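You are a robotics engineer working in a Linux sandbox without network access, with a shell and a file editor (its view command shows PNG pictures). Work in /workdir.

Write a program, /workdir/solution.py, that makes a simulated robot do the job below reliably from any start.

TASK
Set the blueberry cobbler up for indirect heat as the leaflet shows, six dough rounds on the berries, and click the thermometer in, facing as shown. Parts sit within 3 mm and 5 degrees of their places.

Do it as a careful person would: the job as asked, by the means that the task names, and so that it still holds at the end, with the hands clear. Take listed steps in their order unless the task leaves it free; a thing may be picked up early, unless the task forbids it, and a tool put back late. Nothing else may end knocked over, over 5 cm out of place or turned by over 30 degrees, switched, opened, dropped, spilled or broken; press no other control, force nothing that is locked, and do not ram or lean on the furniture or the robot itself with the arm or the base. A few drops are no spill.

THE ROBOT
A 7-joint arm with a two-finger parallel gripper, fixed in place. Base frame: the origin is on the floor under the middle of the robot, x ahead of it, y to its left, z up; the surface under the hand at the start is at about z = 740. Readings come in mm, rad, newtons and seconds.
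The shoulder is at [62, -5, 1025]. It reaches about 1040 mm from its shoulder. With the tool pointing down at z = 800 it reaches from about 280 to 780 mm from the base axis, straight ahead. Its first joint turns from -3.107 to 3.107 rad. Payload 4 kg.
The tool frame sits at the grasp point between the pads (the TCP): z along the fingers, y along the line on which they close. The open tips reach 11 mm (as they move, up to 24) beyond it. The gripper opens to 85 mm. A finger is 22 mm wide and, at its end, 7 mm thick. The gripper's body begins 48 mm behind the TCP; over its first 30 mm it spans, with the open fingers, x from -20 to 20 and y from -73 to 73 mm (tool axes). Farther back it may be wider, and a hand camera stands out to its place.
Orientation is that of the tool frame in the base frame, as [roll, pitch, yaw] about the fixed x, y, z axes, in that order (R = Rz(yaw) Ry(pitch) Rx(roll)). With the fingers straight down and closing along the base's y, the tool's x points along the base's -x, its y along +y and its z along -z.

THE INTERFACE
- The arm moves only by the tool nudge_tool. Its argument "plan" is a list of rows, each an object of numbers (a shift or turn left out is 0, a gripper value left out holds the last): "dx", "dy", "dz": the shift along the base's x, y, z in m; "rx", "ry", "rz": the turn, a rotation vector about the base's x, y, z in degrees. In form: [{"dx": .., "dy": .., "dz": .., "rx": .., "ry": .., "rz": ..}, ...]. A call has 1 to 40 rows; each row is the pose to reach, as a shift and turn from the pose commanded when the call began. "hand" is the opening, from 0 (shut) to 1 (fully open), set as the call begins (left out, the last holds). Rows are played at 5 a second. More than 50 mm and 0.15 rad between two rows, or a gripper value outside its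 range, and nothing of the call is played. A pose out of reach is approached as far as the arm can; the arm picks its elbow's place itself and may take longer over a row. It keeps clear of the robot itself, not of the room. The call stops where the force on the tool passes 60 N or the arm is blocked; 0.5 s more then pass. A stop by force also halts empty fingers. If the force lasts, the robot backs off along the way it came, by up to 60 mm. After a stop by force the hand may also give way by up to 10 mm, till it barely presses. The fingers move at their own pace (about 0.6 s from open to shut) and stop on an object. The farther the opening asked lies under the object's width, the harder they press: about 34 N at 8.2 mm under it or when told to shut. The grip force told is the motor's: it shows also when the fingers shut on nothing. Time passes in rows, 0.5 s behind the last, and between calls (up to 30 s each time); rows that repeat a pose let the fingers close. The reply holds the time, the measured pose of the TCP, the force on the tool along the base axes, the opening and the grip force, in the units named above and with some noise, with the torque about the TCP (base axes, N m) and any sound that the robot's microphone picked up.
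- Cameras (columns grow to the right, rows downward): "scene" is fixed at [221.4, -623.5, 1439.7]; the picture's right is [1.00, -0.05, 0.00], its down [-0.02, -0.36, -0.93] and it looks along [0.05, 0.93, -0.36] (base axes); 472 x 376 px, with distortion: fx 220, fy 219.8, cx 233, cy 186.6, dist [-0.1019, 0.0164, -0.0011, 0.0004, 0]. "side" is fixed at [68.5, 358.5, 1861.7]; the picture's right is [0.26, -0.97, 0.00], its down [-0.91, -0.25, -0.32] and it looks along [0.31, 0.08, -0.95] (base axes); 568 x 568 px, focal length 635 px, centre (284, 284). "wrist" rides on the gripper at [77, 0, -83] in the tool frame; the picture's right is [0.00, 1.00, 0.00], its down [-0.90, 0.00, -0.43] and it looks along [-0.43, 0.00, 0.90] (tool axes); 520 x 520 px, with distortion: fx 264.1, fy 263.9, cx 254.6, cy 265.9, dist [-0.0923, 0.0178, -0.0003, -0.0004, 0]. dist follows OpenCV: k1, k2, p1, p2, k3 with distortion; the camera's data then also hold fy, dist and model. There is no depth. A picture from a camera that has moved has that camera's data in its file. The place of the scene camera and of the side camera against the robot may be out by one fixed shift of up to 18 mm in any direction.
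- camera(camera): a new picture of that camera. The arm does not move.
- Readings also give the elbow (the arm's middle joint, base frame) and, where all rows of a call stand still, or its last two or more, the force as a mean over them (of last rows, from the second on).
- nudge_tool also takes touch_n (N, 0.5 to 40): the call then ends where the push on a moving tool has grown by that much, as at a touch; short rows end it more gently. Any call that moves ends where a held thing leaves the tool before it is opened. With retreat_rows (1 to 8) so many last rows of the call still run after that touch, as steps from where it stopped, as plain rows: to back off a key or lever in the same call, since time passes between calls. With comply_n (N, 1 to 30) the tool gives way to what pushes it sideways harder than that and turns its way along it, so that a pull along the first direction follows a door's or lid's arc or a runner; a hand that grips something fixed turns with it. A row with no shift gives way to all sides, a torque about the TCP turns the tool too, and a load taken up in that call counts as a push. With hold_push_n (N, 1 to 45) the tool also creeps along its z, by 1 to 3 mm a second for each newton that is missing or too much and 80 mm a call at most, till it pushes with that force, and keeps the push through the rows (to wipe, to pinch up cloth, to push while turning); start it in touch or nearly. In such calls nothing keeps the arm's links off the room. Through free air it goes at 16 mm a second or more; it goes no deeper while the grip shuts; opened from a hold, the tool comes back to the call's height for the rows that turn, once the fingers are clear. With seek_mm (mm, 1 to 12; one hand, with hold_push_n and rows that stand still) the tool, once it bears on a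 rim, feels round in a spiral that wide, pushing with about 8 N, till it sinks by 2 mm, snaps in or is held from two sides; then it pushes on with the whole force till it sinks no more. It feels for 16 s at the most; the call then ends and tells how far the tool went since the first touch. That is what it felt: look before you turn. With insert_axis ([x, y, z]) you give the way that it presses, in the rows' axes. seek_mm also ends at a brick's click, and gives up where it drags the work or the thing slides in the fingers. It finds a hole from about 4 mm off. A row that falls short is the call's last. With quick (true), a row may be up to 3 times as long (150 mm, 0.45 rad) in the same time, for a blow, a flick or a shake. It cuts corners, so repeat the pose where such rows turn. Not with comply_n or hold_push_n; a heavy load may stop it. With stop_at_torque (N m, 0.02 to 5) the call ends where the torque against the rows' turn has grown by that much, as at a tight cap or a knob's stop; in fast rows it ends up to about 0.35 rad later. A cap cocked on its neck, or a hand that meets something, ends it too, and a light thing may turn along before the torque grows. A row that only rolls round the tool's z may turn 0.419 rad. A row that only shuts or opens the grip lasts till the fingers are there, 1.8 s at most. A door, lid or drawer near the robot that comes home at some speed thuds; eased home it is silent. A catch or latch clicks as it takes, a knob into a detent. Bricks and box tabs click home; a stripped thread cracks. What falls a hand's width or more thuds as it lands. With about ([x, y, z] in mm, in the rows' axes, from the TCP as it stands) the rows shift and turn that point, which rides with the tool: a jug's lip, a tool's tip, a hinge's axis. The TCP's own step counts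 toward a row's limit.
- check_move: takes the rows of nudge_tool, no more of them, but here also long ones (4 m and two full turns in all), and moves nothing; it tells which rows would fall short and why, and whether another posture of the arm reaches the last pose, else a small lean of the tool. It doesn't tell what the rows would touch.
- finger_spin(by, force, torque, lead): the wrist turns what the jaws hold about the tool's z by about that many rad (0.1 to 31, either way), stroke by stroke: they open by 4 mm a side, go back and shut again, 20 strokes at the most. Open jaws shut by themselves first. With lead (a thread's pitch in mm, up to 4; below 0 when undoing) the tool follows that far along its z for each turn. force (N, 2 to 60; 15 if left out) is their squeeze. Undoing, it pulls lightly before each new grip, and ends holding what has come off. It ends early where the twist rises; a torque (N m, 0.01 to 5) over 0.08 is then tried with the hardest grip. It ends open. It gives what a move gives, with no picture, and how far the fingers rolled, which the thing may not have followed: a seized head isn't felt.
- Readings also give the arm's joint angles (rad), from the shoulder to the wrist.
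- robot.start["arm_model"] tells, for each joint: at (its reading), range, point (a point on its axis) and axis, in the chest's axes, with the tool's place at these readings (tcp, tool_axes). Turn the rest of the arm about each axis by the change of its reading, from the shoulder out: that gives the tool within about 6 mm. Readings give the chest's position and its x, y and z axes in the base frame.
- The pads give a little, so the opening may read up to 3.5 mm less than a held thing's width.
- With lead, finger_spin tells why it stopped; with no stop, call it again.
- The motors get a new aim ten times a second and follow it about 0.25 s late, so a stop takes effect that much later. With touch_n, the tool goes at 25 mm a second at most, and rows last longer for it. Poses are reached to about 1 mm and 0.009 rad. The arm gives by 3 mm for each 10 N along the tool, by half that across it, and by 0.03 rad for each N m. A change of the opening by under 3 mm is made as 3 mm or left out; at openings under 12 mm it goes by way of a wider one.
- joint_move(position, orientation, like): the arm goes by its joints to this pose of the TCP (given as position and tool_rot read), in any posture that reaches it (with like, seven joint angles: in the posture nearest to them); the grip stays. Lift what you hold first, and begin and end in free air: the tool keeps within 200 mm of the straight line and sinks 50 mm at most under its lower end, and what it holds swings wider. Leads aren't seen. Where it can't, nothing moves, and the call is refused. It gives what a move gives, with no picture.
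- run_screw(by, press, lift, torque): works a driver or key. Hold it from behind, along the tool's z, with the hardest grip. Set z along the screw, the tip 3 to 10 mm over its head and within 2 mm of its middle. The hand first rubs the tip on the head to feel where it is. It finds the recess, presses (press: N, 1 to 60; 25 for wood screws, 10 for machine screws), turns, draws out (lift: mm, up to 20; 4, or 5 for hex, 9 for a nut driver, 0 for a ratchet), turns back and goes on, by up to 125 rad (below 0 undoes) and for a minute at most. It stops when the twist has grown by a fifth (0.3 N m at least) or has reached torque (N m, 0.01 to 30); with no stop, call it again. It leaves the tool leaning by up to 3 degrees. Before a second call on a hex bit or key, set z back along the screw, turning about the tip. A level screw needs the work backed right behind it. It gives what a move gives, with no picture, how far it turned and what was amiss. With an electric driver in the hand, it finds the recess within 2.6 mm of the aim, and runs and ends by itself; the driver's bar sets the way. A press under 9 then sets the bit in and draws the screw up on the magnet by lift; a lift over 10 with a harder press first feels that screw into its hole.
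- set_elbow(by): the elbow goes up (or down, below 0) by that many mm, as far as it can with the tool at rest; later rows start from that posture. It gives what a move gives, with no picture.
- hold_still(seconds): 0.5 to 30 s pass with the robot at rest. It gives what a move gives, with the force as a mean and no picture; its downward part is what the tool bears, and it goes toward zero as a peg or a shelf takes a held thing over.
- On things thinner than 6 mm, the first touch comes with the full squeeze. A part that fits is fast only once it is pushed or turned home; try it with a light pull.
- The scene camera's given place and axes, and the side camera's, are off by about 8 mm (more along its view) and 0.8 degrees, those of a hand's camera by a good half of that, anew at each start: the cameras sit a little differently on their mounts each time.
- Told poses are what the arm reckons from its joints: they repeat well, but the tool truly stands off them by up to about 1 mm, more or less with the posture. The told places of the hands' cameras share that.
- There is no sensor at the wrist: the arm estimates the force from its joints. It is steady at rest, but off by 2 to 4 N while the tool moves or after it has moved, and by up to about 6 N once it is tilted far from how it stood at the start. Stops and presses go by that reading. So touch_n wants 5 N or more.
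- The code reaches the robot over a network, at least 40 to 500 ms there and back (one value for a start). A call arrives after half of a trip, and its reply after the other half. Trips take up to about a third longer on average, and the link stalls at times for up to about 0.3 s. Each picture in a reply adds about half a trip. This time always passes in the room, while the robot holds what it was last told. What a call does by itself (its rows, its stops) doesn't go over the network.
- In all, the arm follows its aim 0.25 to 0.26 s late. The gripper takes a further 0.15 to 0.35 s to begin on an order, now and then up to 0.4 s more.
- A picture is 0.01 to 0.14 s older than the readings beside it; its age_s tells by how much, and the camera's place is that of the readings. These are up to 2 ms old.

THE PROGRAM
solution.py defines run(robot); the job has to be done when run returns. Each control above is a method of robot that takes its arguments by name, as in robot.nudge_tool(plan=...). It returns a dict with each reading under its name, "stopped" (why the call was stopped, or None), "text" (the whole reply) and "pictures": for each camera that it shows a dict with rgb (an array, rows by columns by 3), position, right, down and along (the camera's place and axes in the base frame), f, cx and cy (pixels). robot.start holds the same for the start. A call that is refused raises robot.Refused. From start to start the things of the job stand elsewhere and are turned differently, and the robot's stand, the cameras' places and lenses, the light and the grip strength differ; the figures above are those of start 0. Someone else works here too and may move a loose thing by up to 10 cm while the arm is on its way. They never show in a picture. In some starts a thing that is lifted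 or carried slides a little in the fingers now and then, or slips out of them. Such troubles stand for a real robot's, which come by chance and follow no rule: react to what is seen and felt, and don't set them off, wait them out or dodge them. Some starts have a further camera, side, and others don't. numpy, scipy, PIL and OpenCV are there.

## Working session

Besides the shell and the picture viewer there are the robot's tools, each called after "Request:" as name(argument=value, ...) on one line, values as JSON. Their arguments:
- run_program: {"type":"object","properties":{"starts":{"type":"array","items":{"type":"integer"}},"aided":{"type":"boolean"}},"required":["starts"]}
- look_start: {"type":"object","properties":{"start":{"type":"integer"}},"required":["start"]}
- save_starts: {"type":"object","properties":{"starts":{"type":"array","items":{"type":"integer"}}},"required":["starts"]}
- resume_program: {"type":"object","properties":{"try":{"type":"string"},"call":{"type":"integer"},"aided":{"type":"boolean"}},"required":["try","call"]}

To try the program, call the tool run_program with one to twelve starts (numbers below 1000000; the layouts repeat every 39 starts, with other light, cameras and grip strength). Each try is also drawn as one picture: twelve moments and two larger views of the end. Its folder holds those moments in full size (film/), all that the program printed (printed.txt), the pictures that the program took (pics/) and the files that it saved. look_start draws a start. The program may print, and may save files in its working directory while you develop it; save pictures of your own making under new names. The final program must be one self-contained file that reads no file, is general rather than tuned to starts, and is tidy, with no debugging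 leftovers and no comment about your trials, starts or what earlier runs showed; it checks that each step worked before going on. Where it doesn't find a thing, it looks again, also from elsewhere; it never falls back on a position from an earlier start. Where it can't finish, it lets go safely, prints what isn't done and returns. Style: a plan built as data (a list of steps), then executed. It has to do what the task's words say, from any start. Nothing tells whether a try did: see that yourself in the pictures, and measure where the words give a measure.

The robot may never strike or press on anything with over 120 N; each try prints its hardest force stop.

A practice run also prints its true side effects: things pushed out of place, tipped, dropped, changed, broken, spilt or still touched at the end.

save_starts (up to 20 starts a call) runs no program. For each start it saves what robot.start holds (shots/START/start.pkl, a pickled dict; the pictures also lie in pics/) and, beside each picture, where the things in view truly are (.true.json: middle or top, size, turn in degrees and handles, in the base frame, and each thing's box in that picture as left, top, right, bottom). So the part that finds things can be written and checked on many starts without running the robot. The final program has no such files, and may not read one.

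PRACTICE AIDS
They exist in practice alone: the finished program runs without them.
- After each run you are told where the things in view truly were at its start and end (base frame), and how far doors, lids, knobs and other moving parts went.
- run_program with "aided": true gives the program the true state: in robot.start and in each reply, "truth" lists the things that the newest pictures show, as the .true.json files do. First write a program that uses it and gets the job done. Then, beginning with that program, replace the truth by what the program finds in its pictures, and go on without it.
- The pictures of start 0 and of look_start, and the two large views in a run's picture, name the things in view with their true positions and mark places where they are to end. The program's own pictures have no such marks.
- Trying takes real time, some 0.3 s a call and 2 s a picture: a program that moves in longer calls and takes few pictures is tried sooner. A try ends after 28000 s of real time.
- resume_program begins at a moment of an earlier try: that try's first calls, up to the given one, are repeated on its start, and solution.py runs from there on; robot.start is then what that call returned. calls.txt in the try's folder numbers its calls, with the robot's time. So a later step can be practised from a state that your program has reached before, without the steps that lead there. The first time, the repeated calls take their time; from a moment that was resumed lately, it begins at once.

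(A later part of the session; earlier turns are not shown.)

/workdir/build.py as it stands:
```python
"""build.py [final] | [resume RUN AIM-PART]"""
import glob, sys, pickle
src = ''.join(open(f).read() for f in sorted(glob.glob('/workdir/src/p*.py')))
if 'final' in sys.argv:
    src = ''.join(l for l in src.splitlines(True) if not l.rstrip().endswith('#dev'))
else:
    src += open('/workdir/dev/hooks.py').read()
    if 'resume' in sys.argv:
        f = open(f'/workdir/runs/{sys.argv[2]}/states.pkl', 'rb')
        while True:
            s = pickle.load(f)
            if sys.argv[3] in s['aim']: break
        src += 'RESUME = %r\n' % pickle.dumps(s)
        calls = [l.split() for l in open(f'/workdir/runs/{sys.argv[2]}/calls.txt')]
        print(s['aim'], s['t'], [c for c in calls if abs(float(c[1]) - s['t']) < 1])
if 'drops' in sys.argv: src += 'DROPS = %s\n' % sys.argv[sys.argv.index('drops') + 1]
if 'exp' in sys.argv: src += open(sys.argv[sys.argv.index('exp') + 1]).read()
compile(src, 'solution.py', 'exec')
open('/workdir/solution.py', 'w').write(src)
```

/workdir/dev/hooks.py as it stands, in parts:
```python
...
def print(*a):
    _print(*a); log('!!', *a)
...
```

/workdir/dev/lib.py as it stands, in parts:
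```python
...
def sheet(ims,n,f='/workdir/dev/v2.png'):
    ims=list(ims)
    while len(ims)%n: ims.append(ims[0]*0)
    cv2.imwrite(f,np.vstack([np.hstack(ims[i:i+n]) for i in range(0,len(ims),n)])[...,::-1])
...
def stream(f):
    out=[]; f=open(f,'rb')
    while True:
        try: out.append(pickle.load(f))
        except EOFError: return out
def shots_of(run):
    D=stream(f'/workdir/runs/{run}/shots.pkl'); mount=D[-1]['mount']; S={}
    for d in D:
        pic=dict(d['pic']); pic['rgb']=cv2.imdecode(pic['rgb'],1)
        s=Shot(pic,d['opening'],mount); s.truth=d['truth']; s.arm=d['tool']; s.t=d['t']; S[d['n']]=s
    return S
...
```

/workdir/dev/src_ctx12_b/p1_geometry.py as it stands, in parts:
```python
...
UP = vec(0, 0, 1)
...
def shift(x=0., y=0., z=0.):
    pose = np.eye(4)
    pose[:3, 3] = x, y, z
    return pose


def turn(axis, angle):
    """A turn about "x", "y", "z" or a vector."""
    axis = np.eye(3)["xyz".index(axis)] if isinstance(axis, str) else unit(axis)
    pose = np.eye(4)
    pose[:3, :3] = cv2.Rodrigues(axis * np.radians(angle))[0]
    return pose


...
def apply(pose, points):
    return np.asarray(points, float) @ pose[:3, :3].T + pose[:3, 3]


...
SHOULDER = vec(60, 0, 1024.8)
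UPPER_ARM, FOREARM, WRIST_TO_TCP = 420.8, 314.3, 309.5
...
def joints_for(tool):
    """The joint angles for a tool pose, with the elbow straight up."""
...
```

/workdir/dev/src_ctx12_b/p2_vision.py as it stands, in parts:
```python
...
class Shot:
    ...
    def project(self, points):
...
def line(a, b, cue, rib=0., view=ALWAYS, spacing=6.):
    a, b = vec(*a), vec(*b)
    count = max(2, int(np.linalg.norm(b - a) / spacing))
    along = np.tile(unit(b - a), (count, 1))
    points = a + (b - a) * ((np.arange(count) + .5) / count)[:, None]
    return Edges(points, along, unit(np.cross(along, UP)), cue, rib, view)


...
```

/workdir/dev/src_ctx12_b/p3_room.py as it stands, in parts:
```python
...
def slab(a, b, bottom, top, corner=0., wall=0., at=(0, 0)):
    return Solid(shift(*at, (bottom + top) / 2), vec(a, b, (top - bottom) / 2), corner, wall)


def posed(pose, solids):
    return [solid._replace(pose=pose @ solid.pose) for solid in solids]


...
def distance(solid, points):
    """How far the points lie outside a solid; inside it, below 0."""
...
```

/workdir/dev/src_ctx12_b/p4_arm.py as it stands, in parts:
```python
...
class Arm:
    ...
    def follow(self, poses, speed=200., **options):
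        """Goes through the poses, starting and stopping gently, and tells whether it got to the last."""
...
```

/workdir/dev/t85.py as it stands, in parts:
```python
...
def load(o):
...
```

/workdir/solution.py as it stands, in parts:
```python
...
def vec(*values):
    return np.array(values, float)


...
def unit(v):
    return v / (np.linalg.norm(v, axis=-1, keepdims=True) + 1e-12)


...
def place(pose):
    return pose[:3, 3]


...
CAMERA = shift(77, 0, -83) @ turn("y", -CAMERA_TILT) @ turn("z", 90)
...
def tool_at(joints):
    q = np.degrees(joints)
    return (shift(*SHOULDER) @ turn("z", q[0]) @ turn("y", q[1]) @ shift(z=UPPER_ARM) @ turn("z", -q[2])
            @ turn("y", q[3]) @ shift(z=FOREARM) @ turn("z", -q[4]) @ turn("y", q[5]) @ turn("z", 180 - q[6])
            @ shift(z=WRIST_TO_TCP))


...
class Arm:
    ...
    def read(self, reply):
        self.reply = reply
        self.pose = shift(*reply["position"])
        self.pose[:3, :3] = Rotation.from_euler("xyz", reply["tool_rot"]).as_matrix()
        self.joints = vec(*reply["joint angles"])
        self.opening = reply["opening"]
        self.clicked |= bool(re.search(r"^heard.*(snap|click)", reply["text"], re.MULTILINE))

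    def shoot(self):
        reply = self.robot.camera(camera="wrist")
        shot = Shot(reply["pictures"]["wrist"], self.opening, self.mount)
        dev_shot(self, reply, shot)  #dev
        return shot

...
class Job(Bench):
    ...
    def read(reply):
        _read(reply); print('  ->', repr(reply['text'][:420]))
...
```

View /workdir/runs/068_start174/film.png

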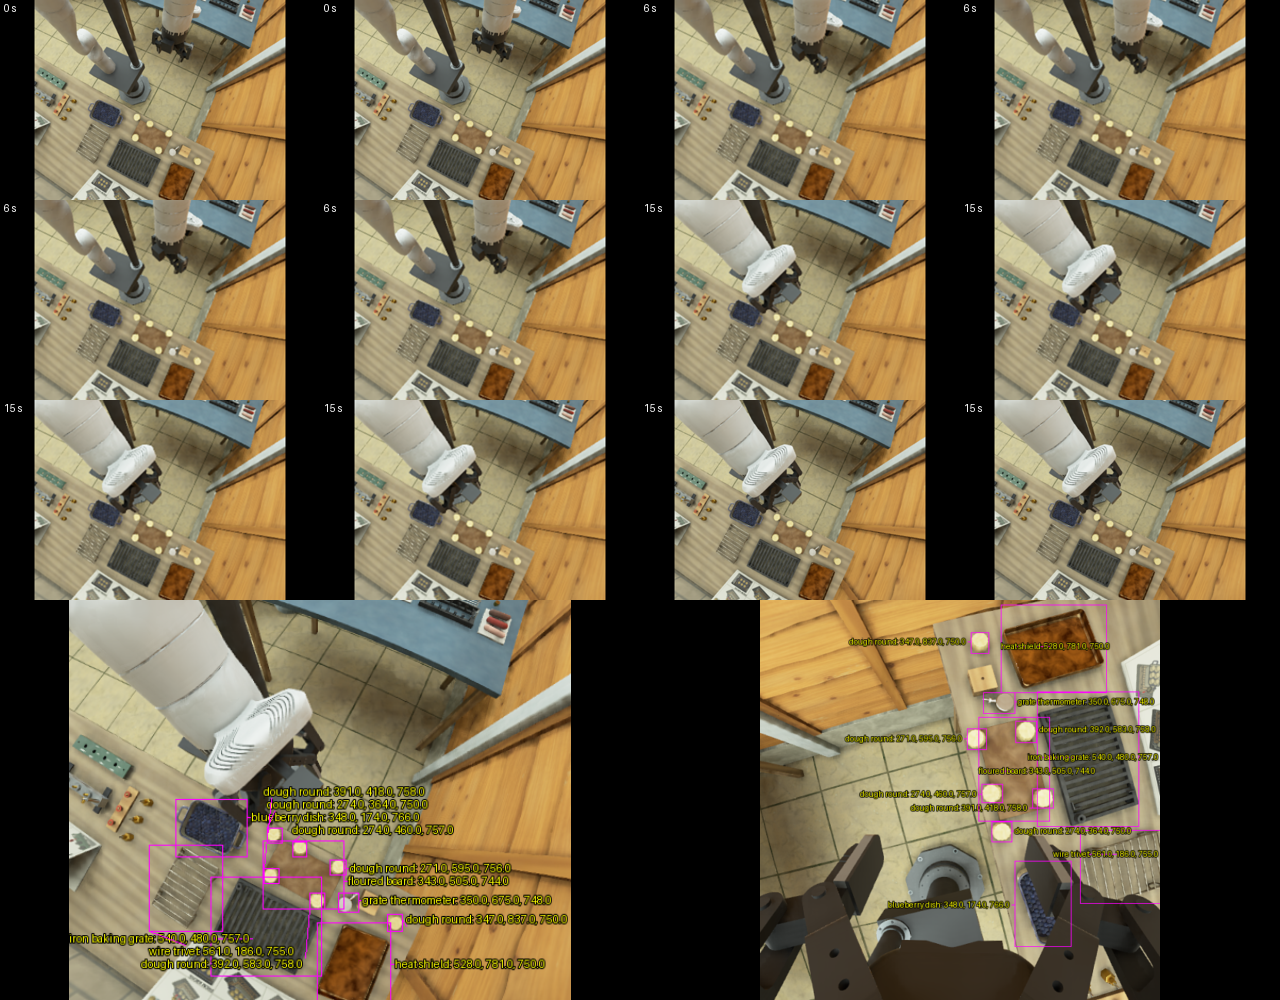

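```bash
cd /workdir; python3 - <<'E'
import cv2, numpy as np
d='runs/068_start174/pics/'
a=[cv2.imread(d+f) for f in ('000_scene.png','000_side.png','000_wrist.png')]
a=[cv2.resize(x,None,fx=700/x.shape[0],fy=700/x.shape[0],interpolation=cv2.INTER_CUBIC) for x in a]
cv2.imwrite('dev/v2.png',np.hstack(a[:2]))
E
cat runs/068_start174/pics/000_scene.json; cat runs/068_start174/pics/000_side.json
```

```text
{"position": [215.8, 497.8, 1421.9], "right": [-0.4616, 0.8871, 0.0], "down": [0.8748, 0.4552, -0.1659], "along": [-0.1471, -0.0766, -0.9861], "f": 191.4, "cx": 233.0, "cy": 186.6, "fy": 191.3, "dist": [-0.1019, 0.0164, -0.0011, 0.0004, 0], "model": "radial", "age_s": 0.023}{"position": [249.8, 284.4, 1829.9], "right": [0.6187, -0.7856, 0.0], "down": [-0.7661, -0.6033, -0.2217], "along": [0.1742, 0.1372, -0.9751], "f": 606.5, "cx": 284.0, "cy": 284.0, "age_s": 0.046}
```

View /workdir/dev/v2.png

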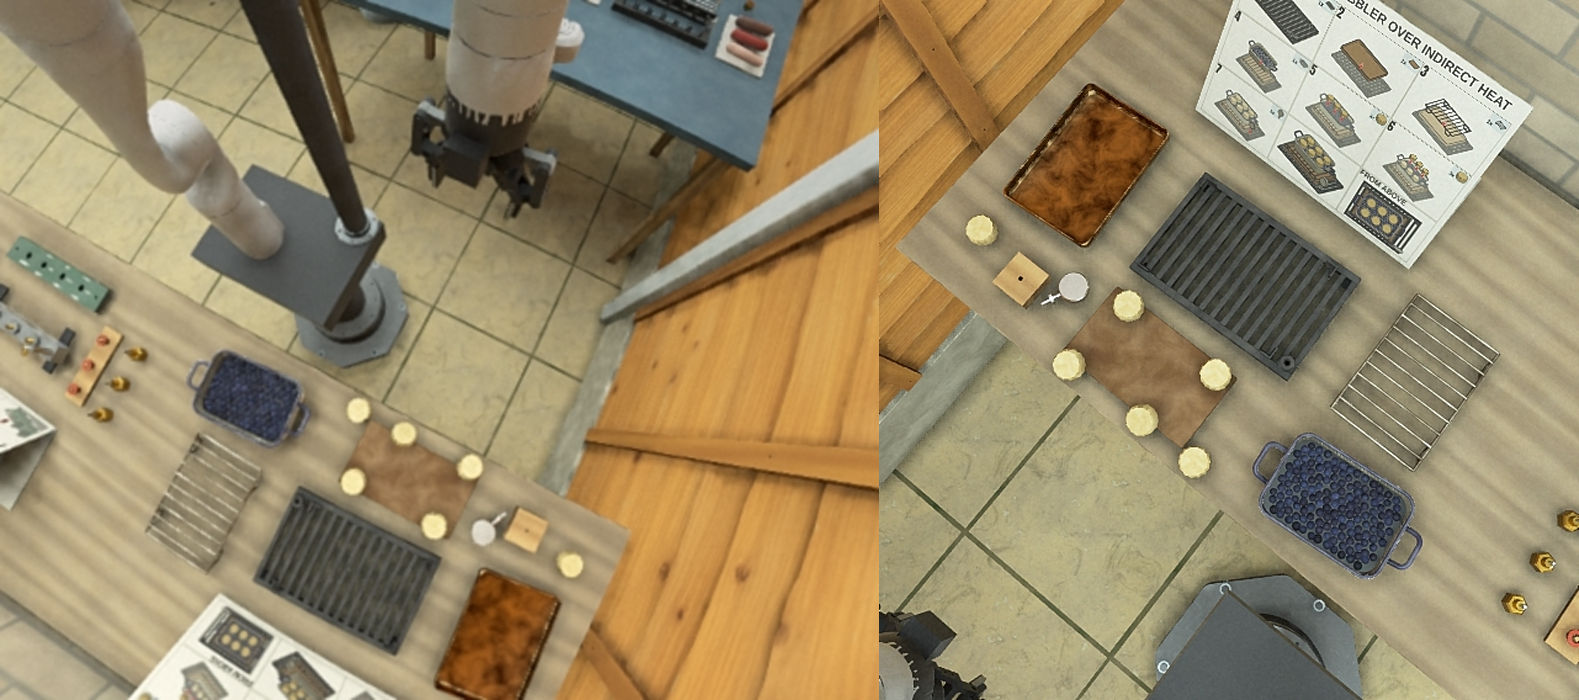

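```bash
cd /workdir; cat > dev/t121.py <<'E'
import json, cv2, numpy as np
np.set_printoptions(precision=1, suppress=True, linewidth=200)
c=json.load(open('runs/068_start174/pics/000_scene.json'))
K=np.array([[c['f'],0,c['cx']],[0,c['fy'],c['cy']],[0,0,1]]); R=np.array([c['right'],c['down'],c['along']]).T; p=np.array(c['position'])
def ray(u,v):
    x=cv2.undistortPoints(np.array([[[u*376/700,v*376/700]]]),K,np.array(c['dist'],float))[0,0]; return R@np.r_[x,1]
for name,uv in dict(foot=(355,228),base=(252,228)).items():
    r=ray(*uv); print(name,p+r*(740-p[2])/r[2])
r=ray(355,228); f=p+r*(740-p[2])/r[2]
for uv in (325,150),(300,80),(270,0),(240,0),(300,0):
    r=ray(*uv); t=((f-p)[:2]@r[:2])/(r[:2]@r[:2]); print(uv,p+t*r)
E
python3 dev/t121.py
python3 - <<'E'
import cv2, numpy as np
ims=[cv2.imread(f'/workdir/shots/{n}/pics/000_scene.png') for n in (0,1,2,9,14,22,34,10,19,3,13,8)]
cv2.imwrite('/workdir/dev/v2.png',np.vstack([np.hstack(ims[i:i+4]) for i in (0,4,8)]))
E
```

```text
foot [-34.5 181.7 740. ]
base [ 64.  -20.5 740. ]
(325, 150) [-38.4 184.9 973.6]
(300, 80) [ -41.7  187.7 1092.6]
(270, 0) [ -43.   188.8 1182.1]
(240, 0) [ -22.8  173.1 1190.9]
(300, 0) [ -61.9  208.  1175.2]
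```

View /workdir/dev/v2.png

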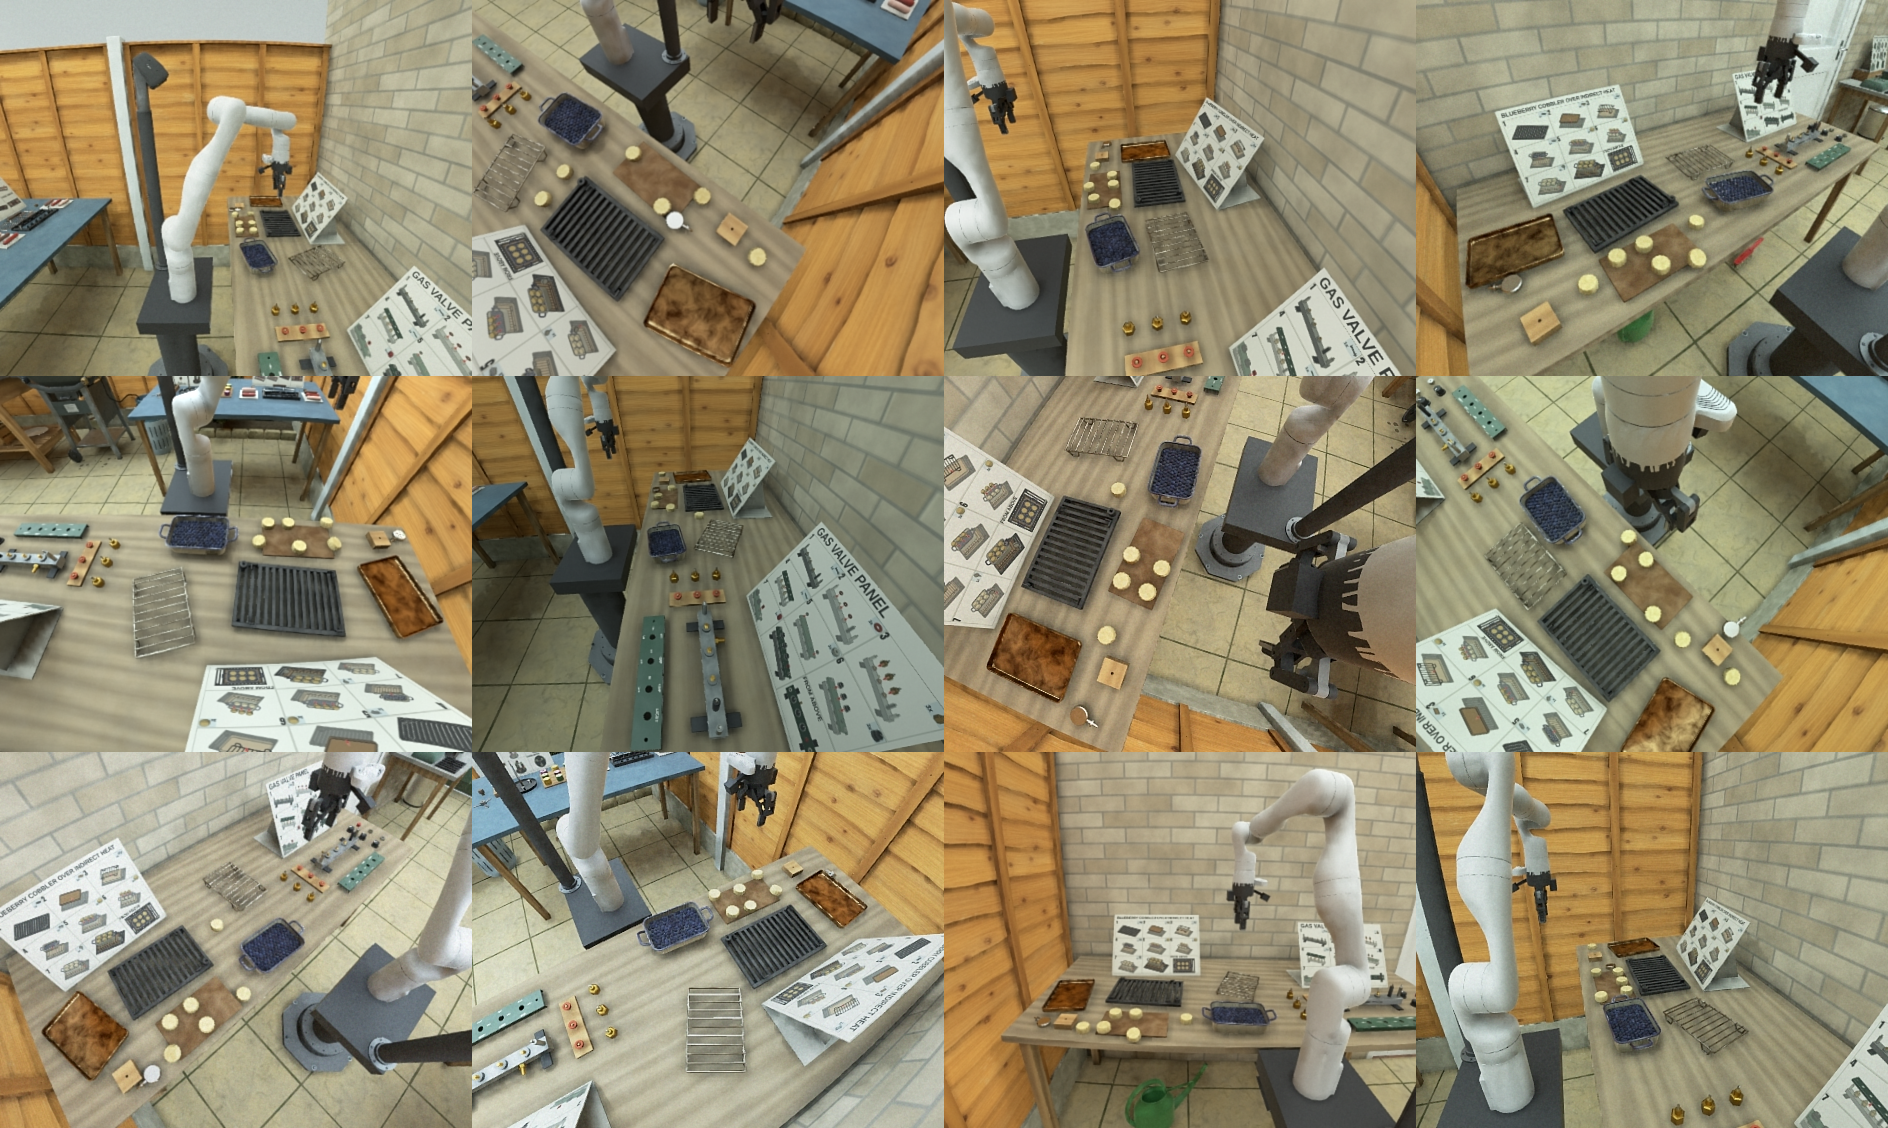

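```bash
cd /workdir; python3 - <<'E'
import cv2, numpy as np, json
import pickle
L=[]
for n in range(39):
    s=pickle.load(open(f'shots/{n}/start.pkl','rb'))
    for k in ('scene','side'):
        c=s['pictures'][k]; R=np.array([c['right'],c['down'],c['along']]); x=R@(np.array([-40,185,1500])-c['position'])
        if x[2]>0 and abs(x[0]/x[2])*c['f']<c['cx']*1.05 and abs(x[1]/x[2])*c['f']<c['cy']*1.05: print(n,k,np.round(c['position']),(x[:2]/x[2]*c['f']+[c['cx'],c['cy']]).round()); L.append((n,k,c,x))
ims=[]
for n,k,c,x in L[:12]:
    im=c['rgb'][...,::-1].copy(); im=cv2.resize(im,None,fx=3,fy=3,interpolation=cv2.INTER_CUBIC)
    K=np.array([[c['f'],0,c['cx']],[0,c.get('fy',c['f']),c['cy']],[0,0,1]]); R=np.array([c['right'],c['down'],c['along']])
    P=np.array([(-40,185,z) for z in range(740,1700,100)]+[(-40,185,1500)],float)
    u=cv2.projectPoints((P-c['position'])@R.T,np.zeros(3),np.zeros(3),K,np.array(c.get('dist',[0]*5),float))[0][:,0]*3+1
    for q in u[:-1]: cv2.circle(im,tuple(int(v) for v in np.clip(q,-9999,9999)),3,(0,0,255),-1)
    im=cv2.copyMakeBorder(im,300,300,300,300,0); a,b=(u[-1]+300).astype(int)
    im=im[b-150:b+300,a-225:a+225].copy(); cv2.putText(im,f'{n} {k}',(5,20),0,.7,(255,0,255),2); ims.append(im)
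while len(ims)%4: ims.append(ims[0]*0)
cv2.imwrite('/workdir/dev/v2.png',np.vstack([np.hstack(ims[i:i+4]) for i in range(0,len(ims),4)]))
E
grep -rh "blocked" runs/*/log.txt | sed 's/.*nudge [0-9.]* //' | cut -c1-50 | sort | uniq -c | sort -rn | head
```

```text
0 scene [ 221. -624. 1440.] [141.  81.]
      1 !!   -> 'time_s: 1.7\nposition: [-9.4, 424.6, 1068
```

View /workdir/dev/v2.png

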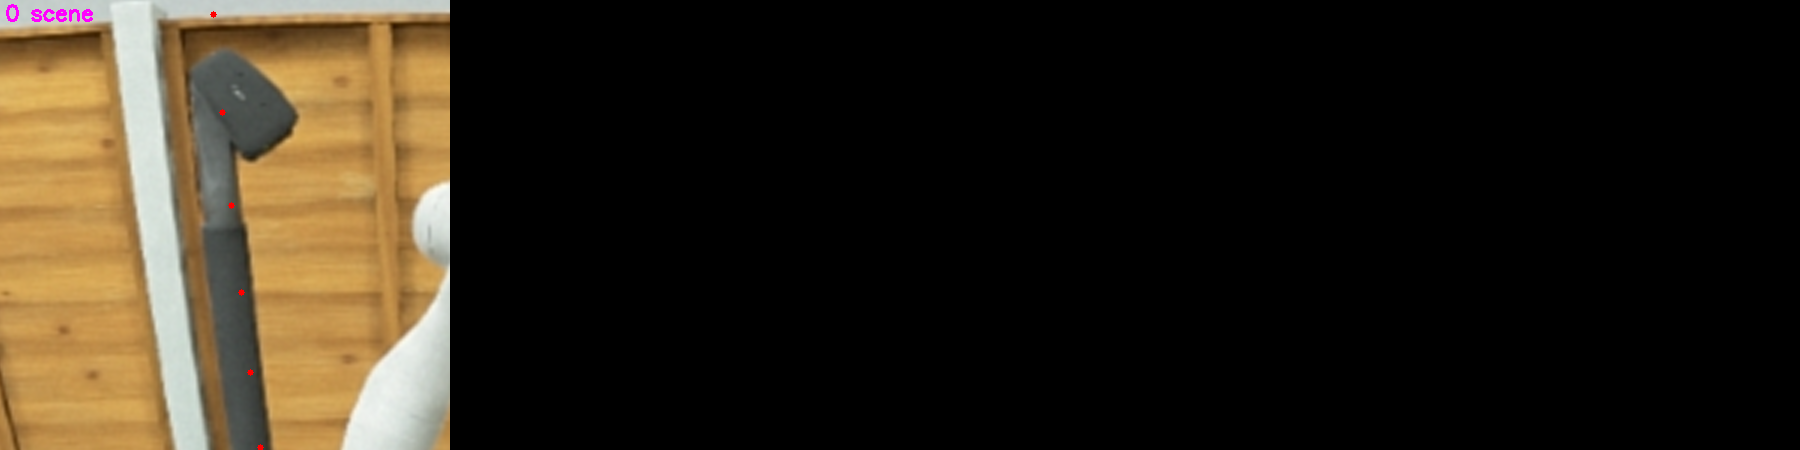

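```bash
cd /workdir; cat dev/ed.py; cat > dev/x_mast.py <<'E'

def run(robot):
    job = Job(robot); arm = job.arm
    def tell(tag):
        print(tag, [l for l in arm.reply['text'].splitlines() if re.match('time|posi|joint|elbow|stop|the |out|row', l)])
    def jm(q):
        goal = tool_at(q); angles = Rotation.from_matrix(goal[:3, :3]).as_euler("xyz")
        try: arm.read(robot.joint_move(position=place(goal).tolist(), orientation=angles.tolist(), like=list(map(float, q))))
        except robot.Refused as r: print('refused', r)
        tell('jm')
    print(robot.start['text'][:900])
    print(robot.check_move(plan=[dict(dz=.08)])['text'])
    print(robot.check_move(plan=[dict(dx=-.1)])['text'])
    q = arm.joints.copy(); q[0] -= .7; jm(q)
    jm(vec(0, .3, 0, 1.2, 0, 1.2, 0))
    for q5 in (1.57, -1.57):
        for q7 in (0, 1.57, -1.57):
            T = tool_at(vec(0, .3, 0, 1.2, q5, 2.0, q7)); C = T @ CAMERA
            print(q5, q7, place(C).round(), C[:3, 2].round(2))
    best = max((vec(q1, .3, 0, 1.2, q5, 2.0, q7) for q1 in (0,) for q5 in (1.57, -1.57) for q7 in (0, 1.57, -1.57, 2.9)),
               key=lambda q: (tool_at(q) @ CAMERA)[:3, 2] @ unit(vec(-20, 185, 1500) - place(tool_at(q) @ CAMERA)))
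    for q1, q4 in (0, 1.2), (.35, 1.2), (-.3, 1.0):
        best[0], best[3] = q1, q4; jm(best); arm.shoot()
E
python3 build.py exp dev/x_mast.py
```

```text
def sub(p, old, new, end=None):
    s=open(p).read()
    if end is not None:
        i=s.index(old); j=s.index(end,i) if end else len(s); s=s[:i]+new+s[j:]
    else:
        assert old in s, old; s=s.replace(old,new)
    open(p,'w').write(s)
P1,P2,PC,P3,P4,P5,P6,P7,P8=sorted(__import__('glob').glob('/workdir/src/p*.py'))
HK='/workdir/dev/hooks.py'
```

Request:
run_program(starts=[174], aided=true)

```text
start 174: the program ran to its end; ended at 20 s after 10 calls; force stops 0; side effects: none; picture: runs/069_start174/film.png
truly, at the start (base frame, mm): iron baking grate middle [540.0, 480.0, 757.0], turned -88.0 degrees; heat shield middle [528.0, 781.0, 750.0], turned -176.0 degrees; wire trivet middle [561.0, 186.0, 755.0], turned 180.0 degrees; blueberry dish middle [348.0, 174.0, 766.0], turned -85.0 degrees; dough round middle [271.0, 595.0, 756.0], turned -93.0 degrees; dough round middle [274.0, 460.0, 757.0], turned -145.0 degrees; dough round middle [274.0, 364.0, 750.0], turned -62.0 degrees; dough round middle [347.0, 837.0, 750.0], turned 62.0 degrees; dough round middle [392.0, 583.0, 758.0], turned -58.0 degrees; dough round middle [391.0, 418.0, 758.0], turned -70.0 degrees; grate thermometer middle [350.0, 675.0, 748.0], turned 66.0 degrees
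truly, at the end (base frame, mm): iron baking grate middle [540.0, 480.0, 757.0], turned -88.0 degrees; heat shield middle [528.0, 781.0, 750.0], turned -176.0 degrees; wire trivet middle [561.0, 186.0, 755.0], turned 180.0 degrees; blueberry dish middle [348.0, 174.0, 766.0], turned -85.0 degrees; dough round middle [271.0, 595.0, 756.0], turned -93.0 degrees; dough round middle [274.0, 460.0, 757.0], turned -145.0 degrees; dough round middle [274.0, 364.0, 750.0], turned -62.0 degrees; dough round middle [347.0, 837.0, 750.0], turned 62.0 degrees; dough round middle [392.0, 583.0, 758.0], turned -58.0 degrees; dough round middle [391.0, 418.0, 758.0], turned -70.0 degrees; grate thermometer middle [350.0, 675.0, 748.0], turned 66.0 degrees
time_s: 0.0
position: [-27.4, 417.4, 1065.2]
tool_rot: [3.14, 0.0, 3.141]
wrist_force: [0.0, 0.0, 0.0]
ft_torque: [0.0, 0.0, 0.0]
opening: 85.2
gripper_force: 0.1
joint angles: [1.609, 0.291, -0.227, 1.459, 0.066, 1.396, 1.304]
elbow: [61.0, 120.1, 1428.1]
chest position: [-0.1, -0.0, 1024.7]
chest axes: [[1.0, 0.0004, 0.0], [-0.0004, 1.0, 0.0], [0.0, 0.0, 1.0]]
every row is in reach
every row is in reach
jm ['time_s: 3.4', 'position: [265.1, 376.7, 1064.4]', 'joint angles: [0.888, 0.3, -0.248, 1.45, 0.072, 1.398, 1.302]', 'elbow: [142.1, 92.0, 1427.1]']
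jm ['time_s: 8.1', 'position: [630.6, -0.4, 1169.1]', 'joint angles: [0.014, 0.3, 0.023, 1.199, -0.007, 1.201, 0.007]', 'elbow: [185.2, -4.0, 1427.0]']
1.57 0 [ 474. -238. 1447.] [-0.8 -0.6 -0.1]
1.57 1.57 [ 409. -206. 1365.] [-0.4 -0.8  0.4]
1.57 -1.57 [ 398. -206. 1519.] [-0.3 -0.8 -0.5]
-1.57 0 [ 474.  238. 1447.] [-0.8  0.6 -0.1]
-1.57 1.57 [ 398.  206. 1519.] [-0.3  0.8 -0.5]
-1.57 -1.57 [ 409.  206. 1365.] [-0.4  0.8  0.4]
jm ['time_s: 13.6', 'position: [369.1, 281.4, 1439.9]', 'joint angles: [-0.024, 0.302, -0.035, 1.197, -1.559, 1.995, -0.002]', 'elbow: [185.1, -7.8, 1427.0]']
jm ['time_s: 16.0', 'position: [253.9, 370.8, 1439.9]', 'joint angles: [0.326, 0.302, -0.033, 1.201, -1.56, 1.993, 0.0]', 'elbow: [180.2, 35.0, 1427.0]']
jm ['time_s: 19.2', 'position: [433.1, 178.9, 1475.9]', 'joint angles: [-0.3, 0.302, 0.005, 0.998, -1.573, 2.005, -0.003]', 'elbow: [177.9, -42.0, 1426.9]']
```

```bash
cd /workdir; cat > dev/t122.py <<'E'
exec(open('dev/lib.py').read())
S=shots_of('069_start174'); ims=[]
for n,s in S.items():
    im=cv2.resize(s.rgb.astype('u1'),None,fx=3,fy=3,interpolation=cv2.INTER_CUBIC)
    lo,hi=(-75,135,1445),(45,235,1575)
    C=np.array(list(product(*zip(lo,hi))),float); U=s.project(C)*3+1
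    for i,j in product(range(8),repeat=2):
        if (C[i]!=C[j]).sum()==1: cv2.line(im,tuple(U[i].astype(int)),tuple(U[j].astype(int)),(255,0,0),1)
    for u in s.project(np.array([(-45,185,z) for z in range(1000,1500,50)],float))*3+1: cv2.circle(im,tuple(u.astype(int)),3,(255,0,0),-1)
    im=cv2.copyMakeBorder(im,400,400,400,400,0); a,b=(U.mean(0)+400).astype(int); ims.append(im[b-300:b+300,a-300:a+300].copy()); print(s.eye)
sheet(ims,3)
E
python3 dev/t122.py
```

```text
[ 472.9  238.4 1447.4]
[ 366.8  365.8 1446.9]
[ 516.3  108.1 1503.8]
```

View /workdir/dev/v2.png

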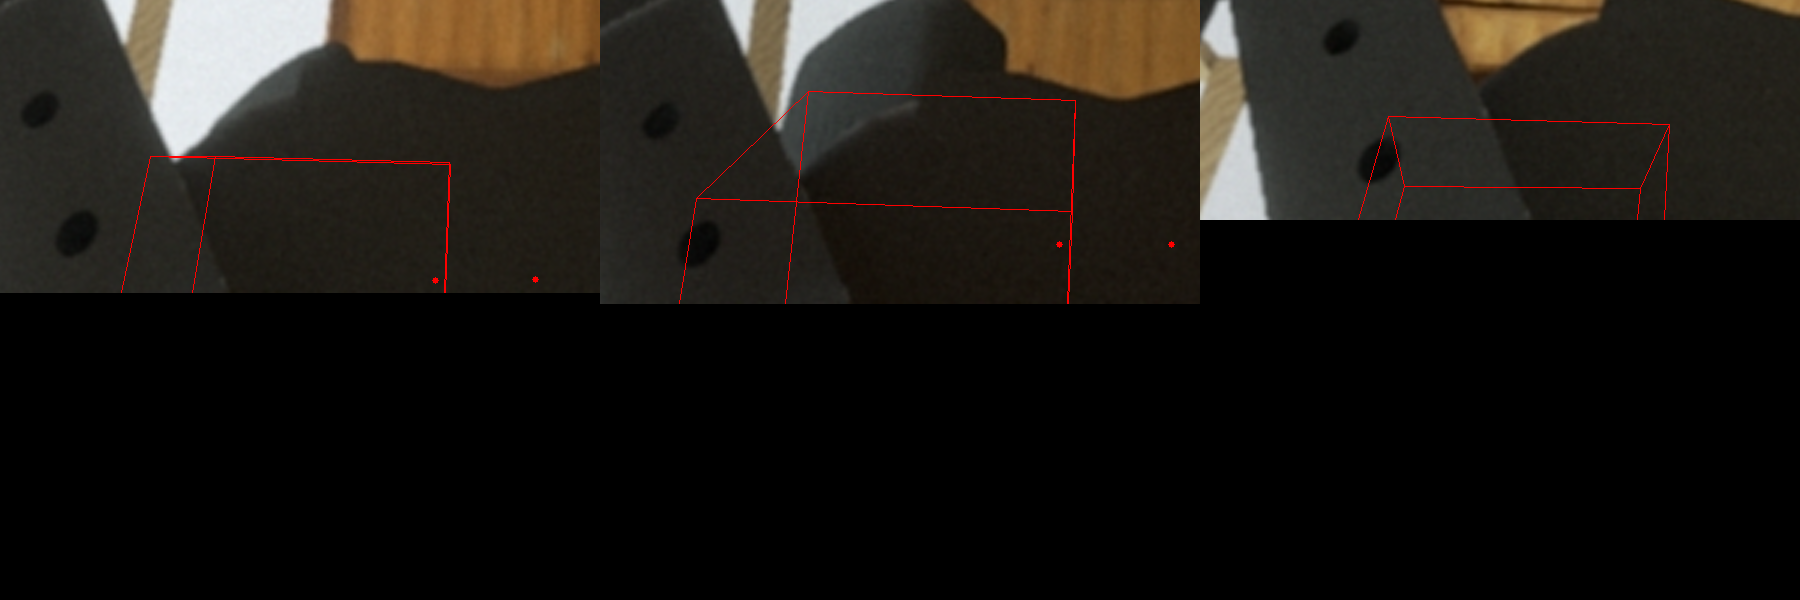

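```bash
cd /workdir; cat > dev/t123.py <<'E'
exec(open('dev/lib.py').read()); exec(open('src/p3_room.py').read())
MAST = [slab(25, 25, 0, 1570, 25, at=(-45, 190)), *posed(shift(-15, 0, 1508) @ turn("x", -90), [slab(63, 63, 100, 285, 63)])]
def arm_points(joints):
    q = np.degrees(joints)
    elbow = shift(*SHOULDER) @ turn("z", q[0]) @ turn("y", q[1]) @ shift(z=UPPER_ARM) @ turn("z", -q[2]) @ turn("y", q[3])
    return np.vstack([np.linspace(SHOULDER, place(elbow), 6), apply(elbow, np.outer(np.linspace(0, FOREARM, 9), UP))])
def mast_room(j): return [round(distance(s, arm_points(j)).min() - 50) for s in MAST]
for q in [[1.609, 0.291, -0.227, 1.459],[1.588, 0.272, -0.199, 1.475],[1.576, 0.262, -0.188, 1.485],[1.546, 0.239, -0.159, 1.501],[1.518, 0.215, -0.134, 1.525],[1.43,.1,-.05,1.6],[1.353, 0.0, 0.045, 1.677],[0,0,0,1.68],[-1.3,0,0,1.68],[.8,0,0,1.68]]:
    print(q, mast_room(vec(*q)))
for n in range(39):
    s=pickle.load(open(f'shots/{n}/start.pkl','rb')); r=mast_room(vec(*s['joint angles']))
    if min(r)<60: print('start',n,r,s['joint angles'])
rows=[]
for f in sorted(glob.glob('runs/04[89]_*/shots.pkl')+glob.glob('runs/05[023]_*/shots.pkl')+glob.glob('runs/06[01]_*/shots.pkl')):
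    D=stream(f); Q=[joints_for(d['tool']) for d in D]; R=np.array([mast_room(q) for q in Q]); k=R.min(1).argmin()
    print(f.split('/')[1], len(D), R.min(0), D[k]['n'], Q[k][:4], 'q1', round(min(q[0] for q in Q),2), round(max(q[0] for q in Q),2), 'q2min', round(min(q[1] for q in Q),2), (R.min(1)<25).sum())
E
python3 dev/t123.py; grep -h "refused" runs/0[456]*/log.txt | head -20; grep -h "far view" runs/0[456]*/log.txt | awk '{print $3, ($4>.8)}' | sort | uniq -c
```

```text
[1.609, 0.291, -0.227, 1.459] [5, -7]
[1.588, 0.272, -0.199, 1.475] [11, -7]
[1.576, 0.262, -0.188, 1.485] [13, -6]
[1.546, 0.239, -0.159, 1.501] [20, -6]
[1.518, 0.215, -0.134, 1.525] [26, -4]
[1.43, 0.1, -0.05, 1.6] [50, 0]
[1.353, 0.0, 0.045, 1.677] [76, 11]
[0, 0, 0, 1.68] [142, 56]
[-1.3, 0, 0, 1.68] [142, 56]
[0.8, 0, 0, 1.68] [133, 43]
start 1 [33, 8] [1.559, 0.387, 0.002, 1.436, 0.0, 1.316, 1.587]
start 2 [9, -4] [1.676, 0.377, -0.01, 1.393, 0.003, 1.372, 1.457]
start 4 [93, 32] [1.194, 0.298, -0.01, 1.408, 0.003, 1.436, 1.937]
start 5 [107, 53] [1.086, 0.344, -0.126, 1.602, 0.047, 1.194, 1.922]
start 8 [64, 21] [1.384, 0.349, 0.003, 1.471, -0.002, 1.321, 1.765]
start 10 [112, 41] [1.042, 0.274, 0.003, 1.405, -0.002, 1.463, 2.103]
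start 18 [125, 50] [0.906, 0.262, -0.031, 1.405, 0.007, 1.475, 2.206]
start 22 [37, 13] [1.532, 0.401, -0.045, 1.55, 0.019, 1.19, 1.559]
start 34 [47, 12] [1.484, 0.361, 0.019, 1.515, -0.005, 1.262, 1.677]
start 35 [99, 46] [1.15, 0.344, -0.009, 1.41, 0.003, 1.389, 1.984]
048_start83 76 [39  6] 43 [1.36 0.22 0.   2.38] q1 0.05 1.53 q2min -0.27 1
048_start84 79 [87  8] 22 [-0.91 -0.13  0.    2.35] q1 -0.95 0.43 q2min -0.13 1
048_start85 10 [138  52] 8 [-1.5  -0.01  0.    1.82] q1 -1.5 -0.26 q2min -0.01 0
048_start86 73 [71 10] 1 [1.31 0.   0.   1.67] q1 0.11 1.34 q2min -0.05 1
048_start87 71 [89 43] 1 [0.79 0.01 0.   1.67] q1 -0.01 1.23 q2min 0.01 0
048_start88 103 [64 23] 34 [1.16 0.23 0.   2.38] q1 -0.04 1.39 q2min -0.07 1
048_start89 85 [129  44] 22 [-0.88 -0.03  0.    2.27] q1 -1.24 0.27 q2min -0.03 0
048_start90 80 [65 15] 33 [1.24 0.21 0.   2.39] q1 -0.22 1.39 q2min -0.18 1
048_start91 78 [71 -9] 21 [-1.08 -0.17  0.    2.38] q1 -1.4 -0.1 q2min -0.17 1
048_start92 69 [96 11] 21 [-1.85 -0.18  0.    2.39] q1 -1.85 -0.12 q2min -0.18 1
048_start93 69 [78  1] 21 [-1.7  -0.22  0.    2.42] q1 -1.7 -0.09 q2min -0.22 1
048_start94 80 [127  44] 27 [-0.46 -0.05  0.    2.28] q1 -0.74 0.69 q2min -0.05 0
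049_start100 628 [59 21] 552 [1.31 0.3  0.   2.28] q1 -0.29 1.42 q2min -0.31 1
049_start101 89 [59 53] 46 [1.19 0.4  0.   2.07] q1 0.16 1.42 q2min -0.03 0
049_start102 82 [82 -3] 23 [-1.51 -0.17  0.    2.38] q1 -1.55 -0.14 q2min -0.17 1
049_start85 75 [105  25] 24 [-2.02 -0.22  0.    2.42] q1 -2.02 0.14 q2min -0.22 0
049_start93 87 [77  1] 23 [-1.69 -0.22  0.    2.42] q1 -1.69 -0.1 q2min -0.22 1
049_start95 108 [ 28 -23] 42 [-1.29 -0.29  0.    2.28] q1 -1.56 0.27 q2min -0.29 3
049_start96 101 [59 35] 63 [1.24 0.34 0.   2.22] q1 0.16 1.43 q2min -0.13 0
049_start97 91 [68 44] 1 [0.78 0.   0.   1.68] q1 0.14 1.36 q2min 0.0 0
049_start98 96 [81 56] 1 [0.26 0.   0.   1.67] q1 -0.48 1.27 q2min 0.0 0
049_start99 94 [135  51] 23 [-0.4  -0.02  0.    2.25] q1 -0.77 0.54 q2min -0.02 0
050_start100 120 [57 22] 76 [1.31 0.3  0.   2.27] q1 -0.28 1.43 q2min -0.18 1
050_start103 80 [74 -6] 23 [-1.03 -0.16  0.    2.38] q1 -1.43 -0.15 q2min -0.16 1
050_start104 81 [92  9] 23 [-1.06 -0.12  0.    2.35] q1 -1.49 -0.06 q2min -0.12 1
050_start105 83 [72 45] 51 [1.16 0.35 0.   2.16] q1 0.14 1.33 q2min -0.08 0
050_start106 87 [134  48] 30 [-1.14 -0.02  0.    2.26] q1 -1.49 -0.21 q2min -0.02 0
050_start107 111 [59 40] 50 [1.22 0.35 0.   2.19] q1 0.13 1.41 q2min -0.04 0
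050_start108 83 [105  22] 23 [-1.04 -0.09  0.    2.32] q1 -1.35 -0.19 q2min -0.09 1
050_start95 120 [ 61 -19] 47 [-1.29 -0.2   0.    2.41] q1 -1.67 0.26 q2min -0.2 1
052_start109 137 [93  7] 37 [-1.77 -0.18  0.    2.39] q1 -1.77 0.79 q2min -0.18 1
052_start117 75 [24 10] 1 [1.31 0.01 0.   1.67] q1 0.24 1.62 q2min -0.0 2
053_start119 86 [62 23] 37 [1.3  0.3  0.   2.24] q1 0.0 1.39 q2min -0.21 1
053_start120 103 [ 57 -20] 36 [-1.03 -0.2   0.    2.41] q1 -1.5 -0.11 q2min -0.2 1
053_start121 82 [70 56] 1 [0.26 0.   0.   1.67] q1 -0.35 1.34 q2min 0.0 0
053_start122 101 [49  7] 58 [1.36 0.22 0.   2.39] q1 0.12 1.47 q2min -0.19 1
053_start123 103 [85  6] 26 [-0.91 -0.14  0.    2.36] q1 -0.92 0.79 q2min -0.14 1
053_start124 91 [103  24] 29 [-2.   -0.22  0.    2.42] q1 -2.0 0.78 q2min -0.22 1
053_start125 95 [70 39] 51 [1.13 0.3  0.   2.23] q1 0.12 1.34 q2min -0.05 0
053_start126 84 [89 43] 1 [0.79 0.01 0.   1.67] q1 -0.01 1.22 q2min 0.01 0
053_start127 116 [64 23] 73 [1.16 0.23 0.   2.37] q1 -0.04 1.39 q2min -0.07 1
053_start128 113 [129  44] 27 [-0.9  -0.03  0.    2.27] q1 -1.24 -0.1 q2min -0.03 0
060_start39 120 [74 56] 1 [0.26 0.01 0.   1.67] q1 0.12 1.32 q2min -0.01 0
060_start41 161 [65 23] 46 [1.29 0.3  0.   2.24] q1 0.01 1.37 q2min -0.36 1
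060_start42 117 [ 58 -19] 29 [-1.04 -0.2   0.    2.41] q1 -1.42 -0.1 q2min -0.2 1
060_start47 136 [71 40] 53 [1.13 0.31 0.   2.24] q1 -0.03 1.34 q2min -0.05 0
060_start48 188 [88 41] 153 [0.86 0.19 0.   1.87] q1 -0.15 1.23 q2min -0.07 0
060_start50 145 [77 -1] 125 [-0.9  -0.16  0.    2.23] q1 -1.43 0.26 q2min -0.16 1
060_start55 132 [127  44] 23 [-0.45 -0.05  0.    2.28] q1 -0.91 0.56 q2min -0.05 0
060_start60 110 [91 23] 81 [-0.37 -0.18  0.    2.24] q1 -0.63 0.5 q2min -0.18 2
060_start61 77 [58 29] 23 [-0.29 -0.18  0.    2.39] q1 -0.29 1.43 q2min -0.18 0
060_start64 156 [74 -5] 30 [-1.02 -0.16  0.    2.38] q1 -1.5 -0.18 q2min -0.16 1
061_start41 116 [62 23] 67 [1.29 0.3  0.   2.24] q1 0.22 1.39 q2min -0.21 1
061_start44 216 [47  7] 40 [1.36 0.22 0.   2.38] q1 -0.15 1.49 q2min -0.37 2
061_start46 151 [35 16] 48 [-1.59 -0.44  0.    2.39] q1 -2.01 0.27 q2min -0.44 1
061_start51 164 [70 14] 31 [1.25 0.21 0.   2.4 ] q1 -0.28 1.35 q2min -0.34 2
061_start52 108 [71 -9] 23 [-1.08 -0.17  0.    2.38] q1 -1.55 -0.1 q2min -0.17 1
061_start54 106 [ 58 -21] 23 [-1.27 -0.21  0.    2.37] q1 -1.77 -0.09 q2min -0.21 1
061_start57 159 [59 36] 105 [1.23 0.34 0.   2.22] q1 0.09 1.43 q2min -0.06 0
061_start58 83 [87 44] 1 [0.78 0.   0.   1.67] q1 0.04 1.24 q2min 0.0 0
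061_start61 101 [59 20] 46 [1.31 0.29 0.   2.26] q1 -0.29 1.42 q2min -0.18 1
061_start62 92 [59 11] 1 [1.31 0.   0.   1.68] q1 0.08 1.42 q2min -0.03 1
joint_move refused [ 175.2  430.1 1132.2] [ 1.3  0.   0.   1.7  0.   1.  -0. ]
joint_move refused [ 199.1 -181.9  984.8] [-0.9 -0.3  0.   2.3  0.   0.9 -0. ]
      7 -15 0
     28 -15 1
     30 -45 1
     10 15 0
     32 15 1
      6 45 0
     29 45 1
      5 75 1
```

```bash
cd /workdir; cat > dev/x_mast.py <<'E'

MAST = [slab(25, 25, 0, 1570, 25, at=(-45, 190)), *posed(shift(-15, 0, 1508) @ turn("x", -90), [slab(63, 63, 100, 285, 63)])]
def arm_points(joints):
    q = np.degrees(joints)
    elbow = shift(*SHOULDER) @ turn("z", q[0]) @ turn("y", q[1]) @ shift(z=UPPER_ARM) @ turn("z", -q[2]) @ turn("y", q[3])
    return np.vstack([np.linspace(SHOULDER, place(elbow), 6), apply(elbow, np.outer(np.linspace(0, FOREARM, 9), UP))])
def mroom(j): return [round(distance(s, arm_points(j)).min() - 50) for s in MAST]
def run(robot):
    job = Job(robot); arm = job.arm
    def tell(tag):
        print(tag, mroom(arm.joints), [l for l in arm.reply['text'].splitlines() if not re.match('time|posi|tool_rot|wrist_f|ft_t|opening|gripper_f|chest', l)])
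    def jm(*q):
        q = vec(*q, 0, 2.8 - q[1] - q[3] + .3, 0)
        goal = tool_at(q); angles = Rotation.from_matrix(goal[:3, :3]).as_euler("xyz")
        try: arm.read(robot.joint_move(position=place(goal).tolist(), orientation=angles.tolist(), like=list(map(float, q))))
        except robot.Refused as r: print('refused', r)
        tell('jm %s %s' % (np.round(q[:4], 2).tolist(), mroom(q)))
    for q1 in -1.05, -1.4, -.7:
        for q2 in 0, -.1, -.15, -.2, -.25, -.3:
            jm(q1, q2, 0, 2.1)
    jm(-1.9, 0, 0, 2.1); jm(-1.9, -.25, 0, 2.1); jm(0, -.25, 0, 2.1)
    jm(-1.05, 0, 0, 2.1)
    for q2 in -.1, -.2, -.3, -.4:
        arm.follow([tool_at(vec(-1.05, q2, 0, 2.1, 0, 1 - q2, 0))], 100); tell('nudge %s' % q2)
    jm(0, .1, 0, 1.7)
    for q1 in 1.1, 1.2, 1.3, 1.4:
        jm(q1, 0, 0, 1.7)
    jm(.9, 0, 0, 1.7)
    for q1 in 1.2, 1.3, 1.4, 1.5, 1.6:
        arm.follow([tool_at(vec(q1, 0, 0, 1.7, 0, 1.4, 0))], 100); tell('nudge %s' % q1)
E
python3 build.py exp dev/x_mast.py
```

```text
(no output)
```

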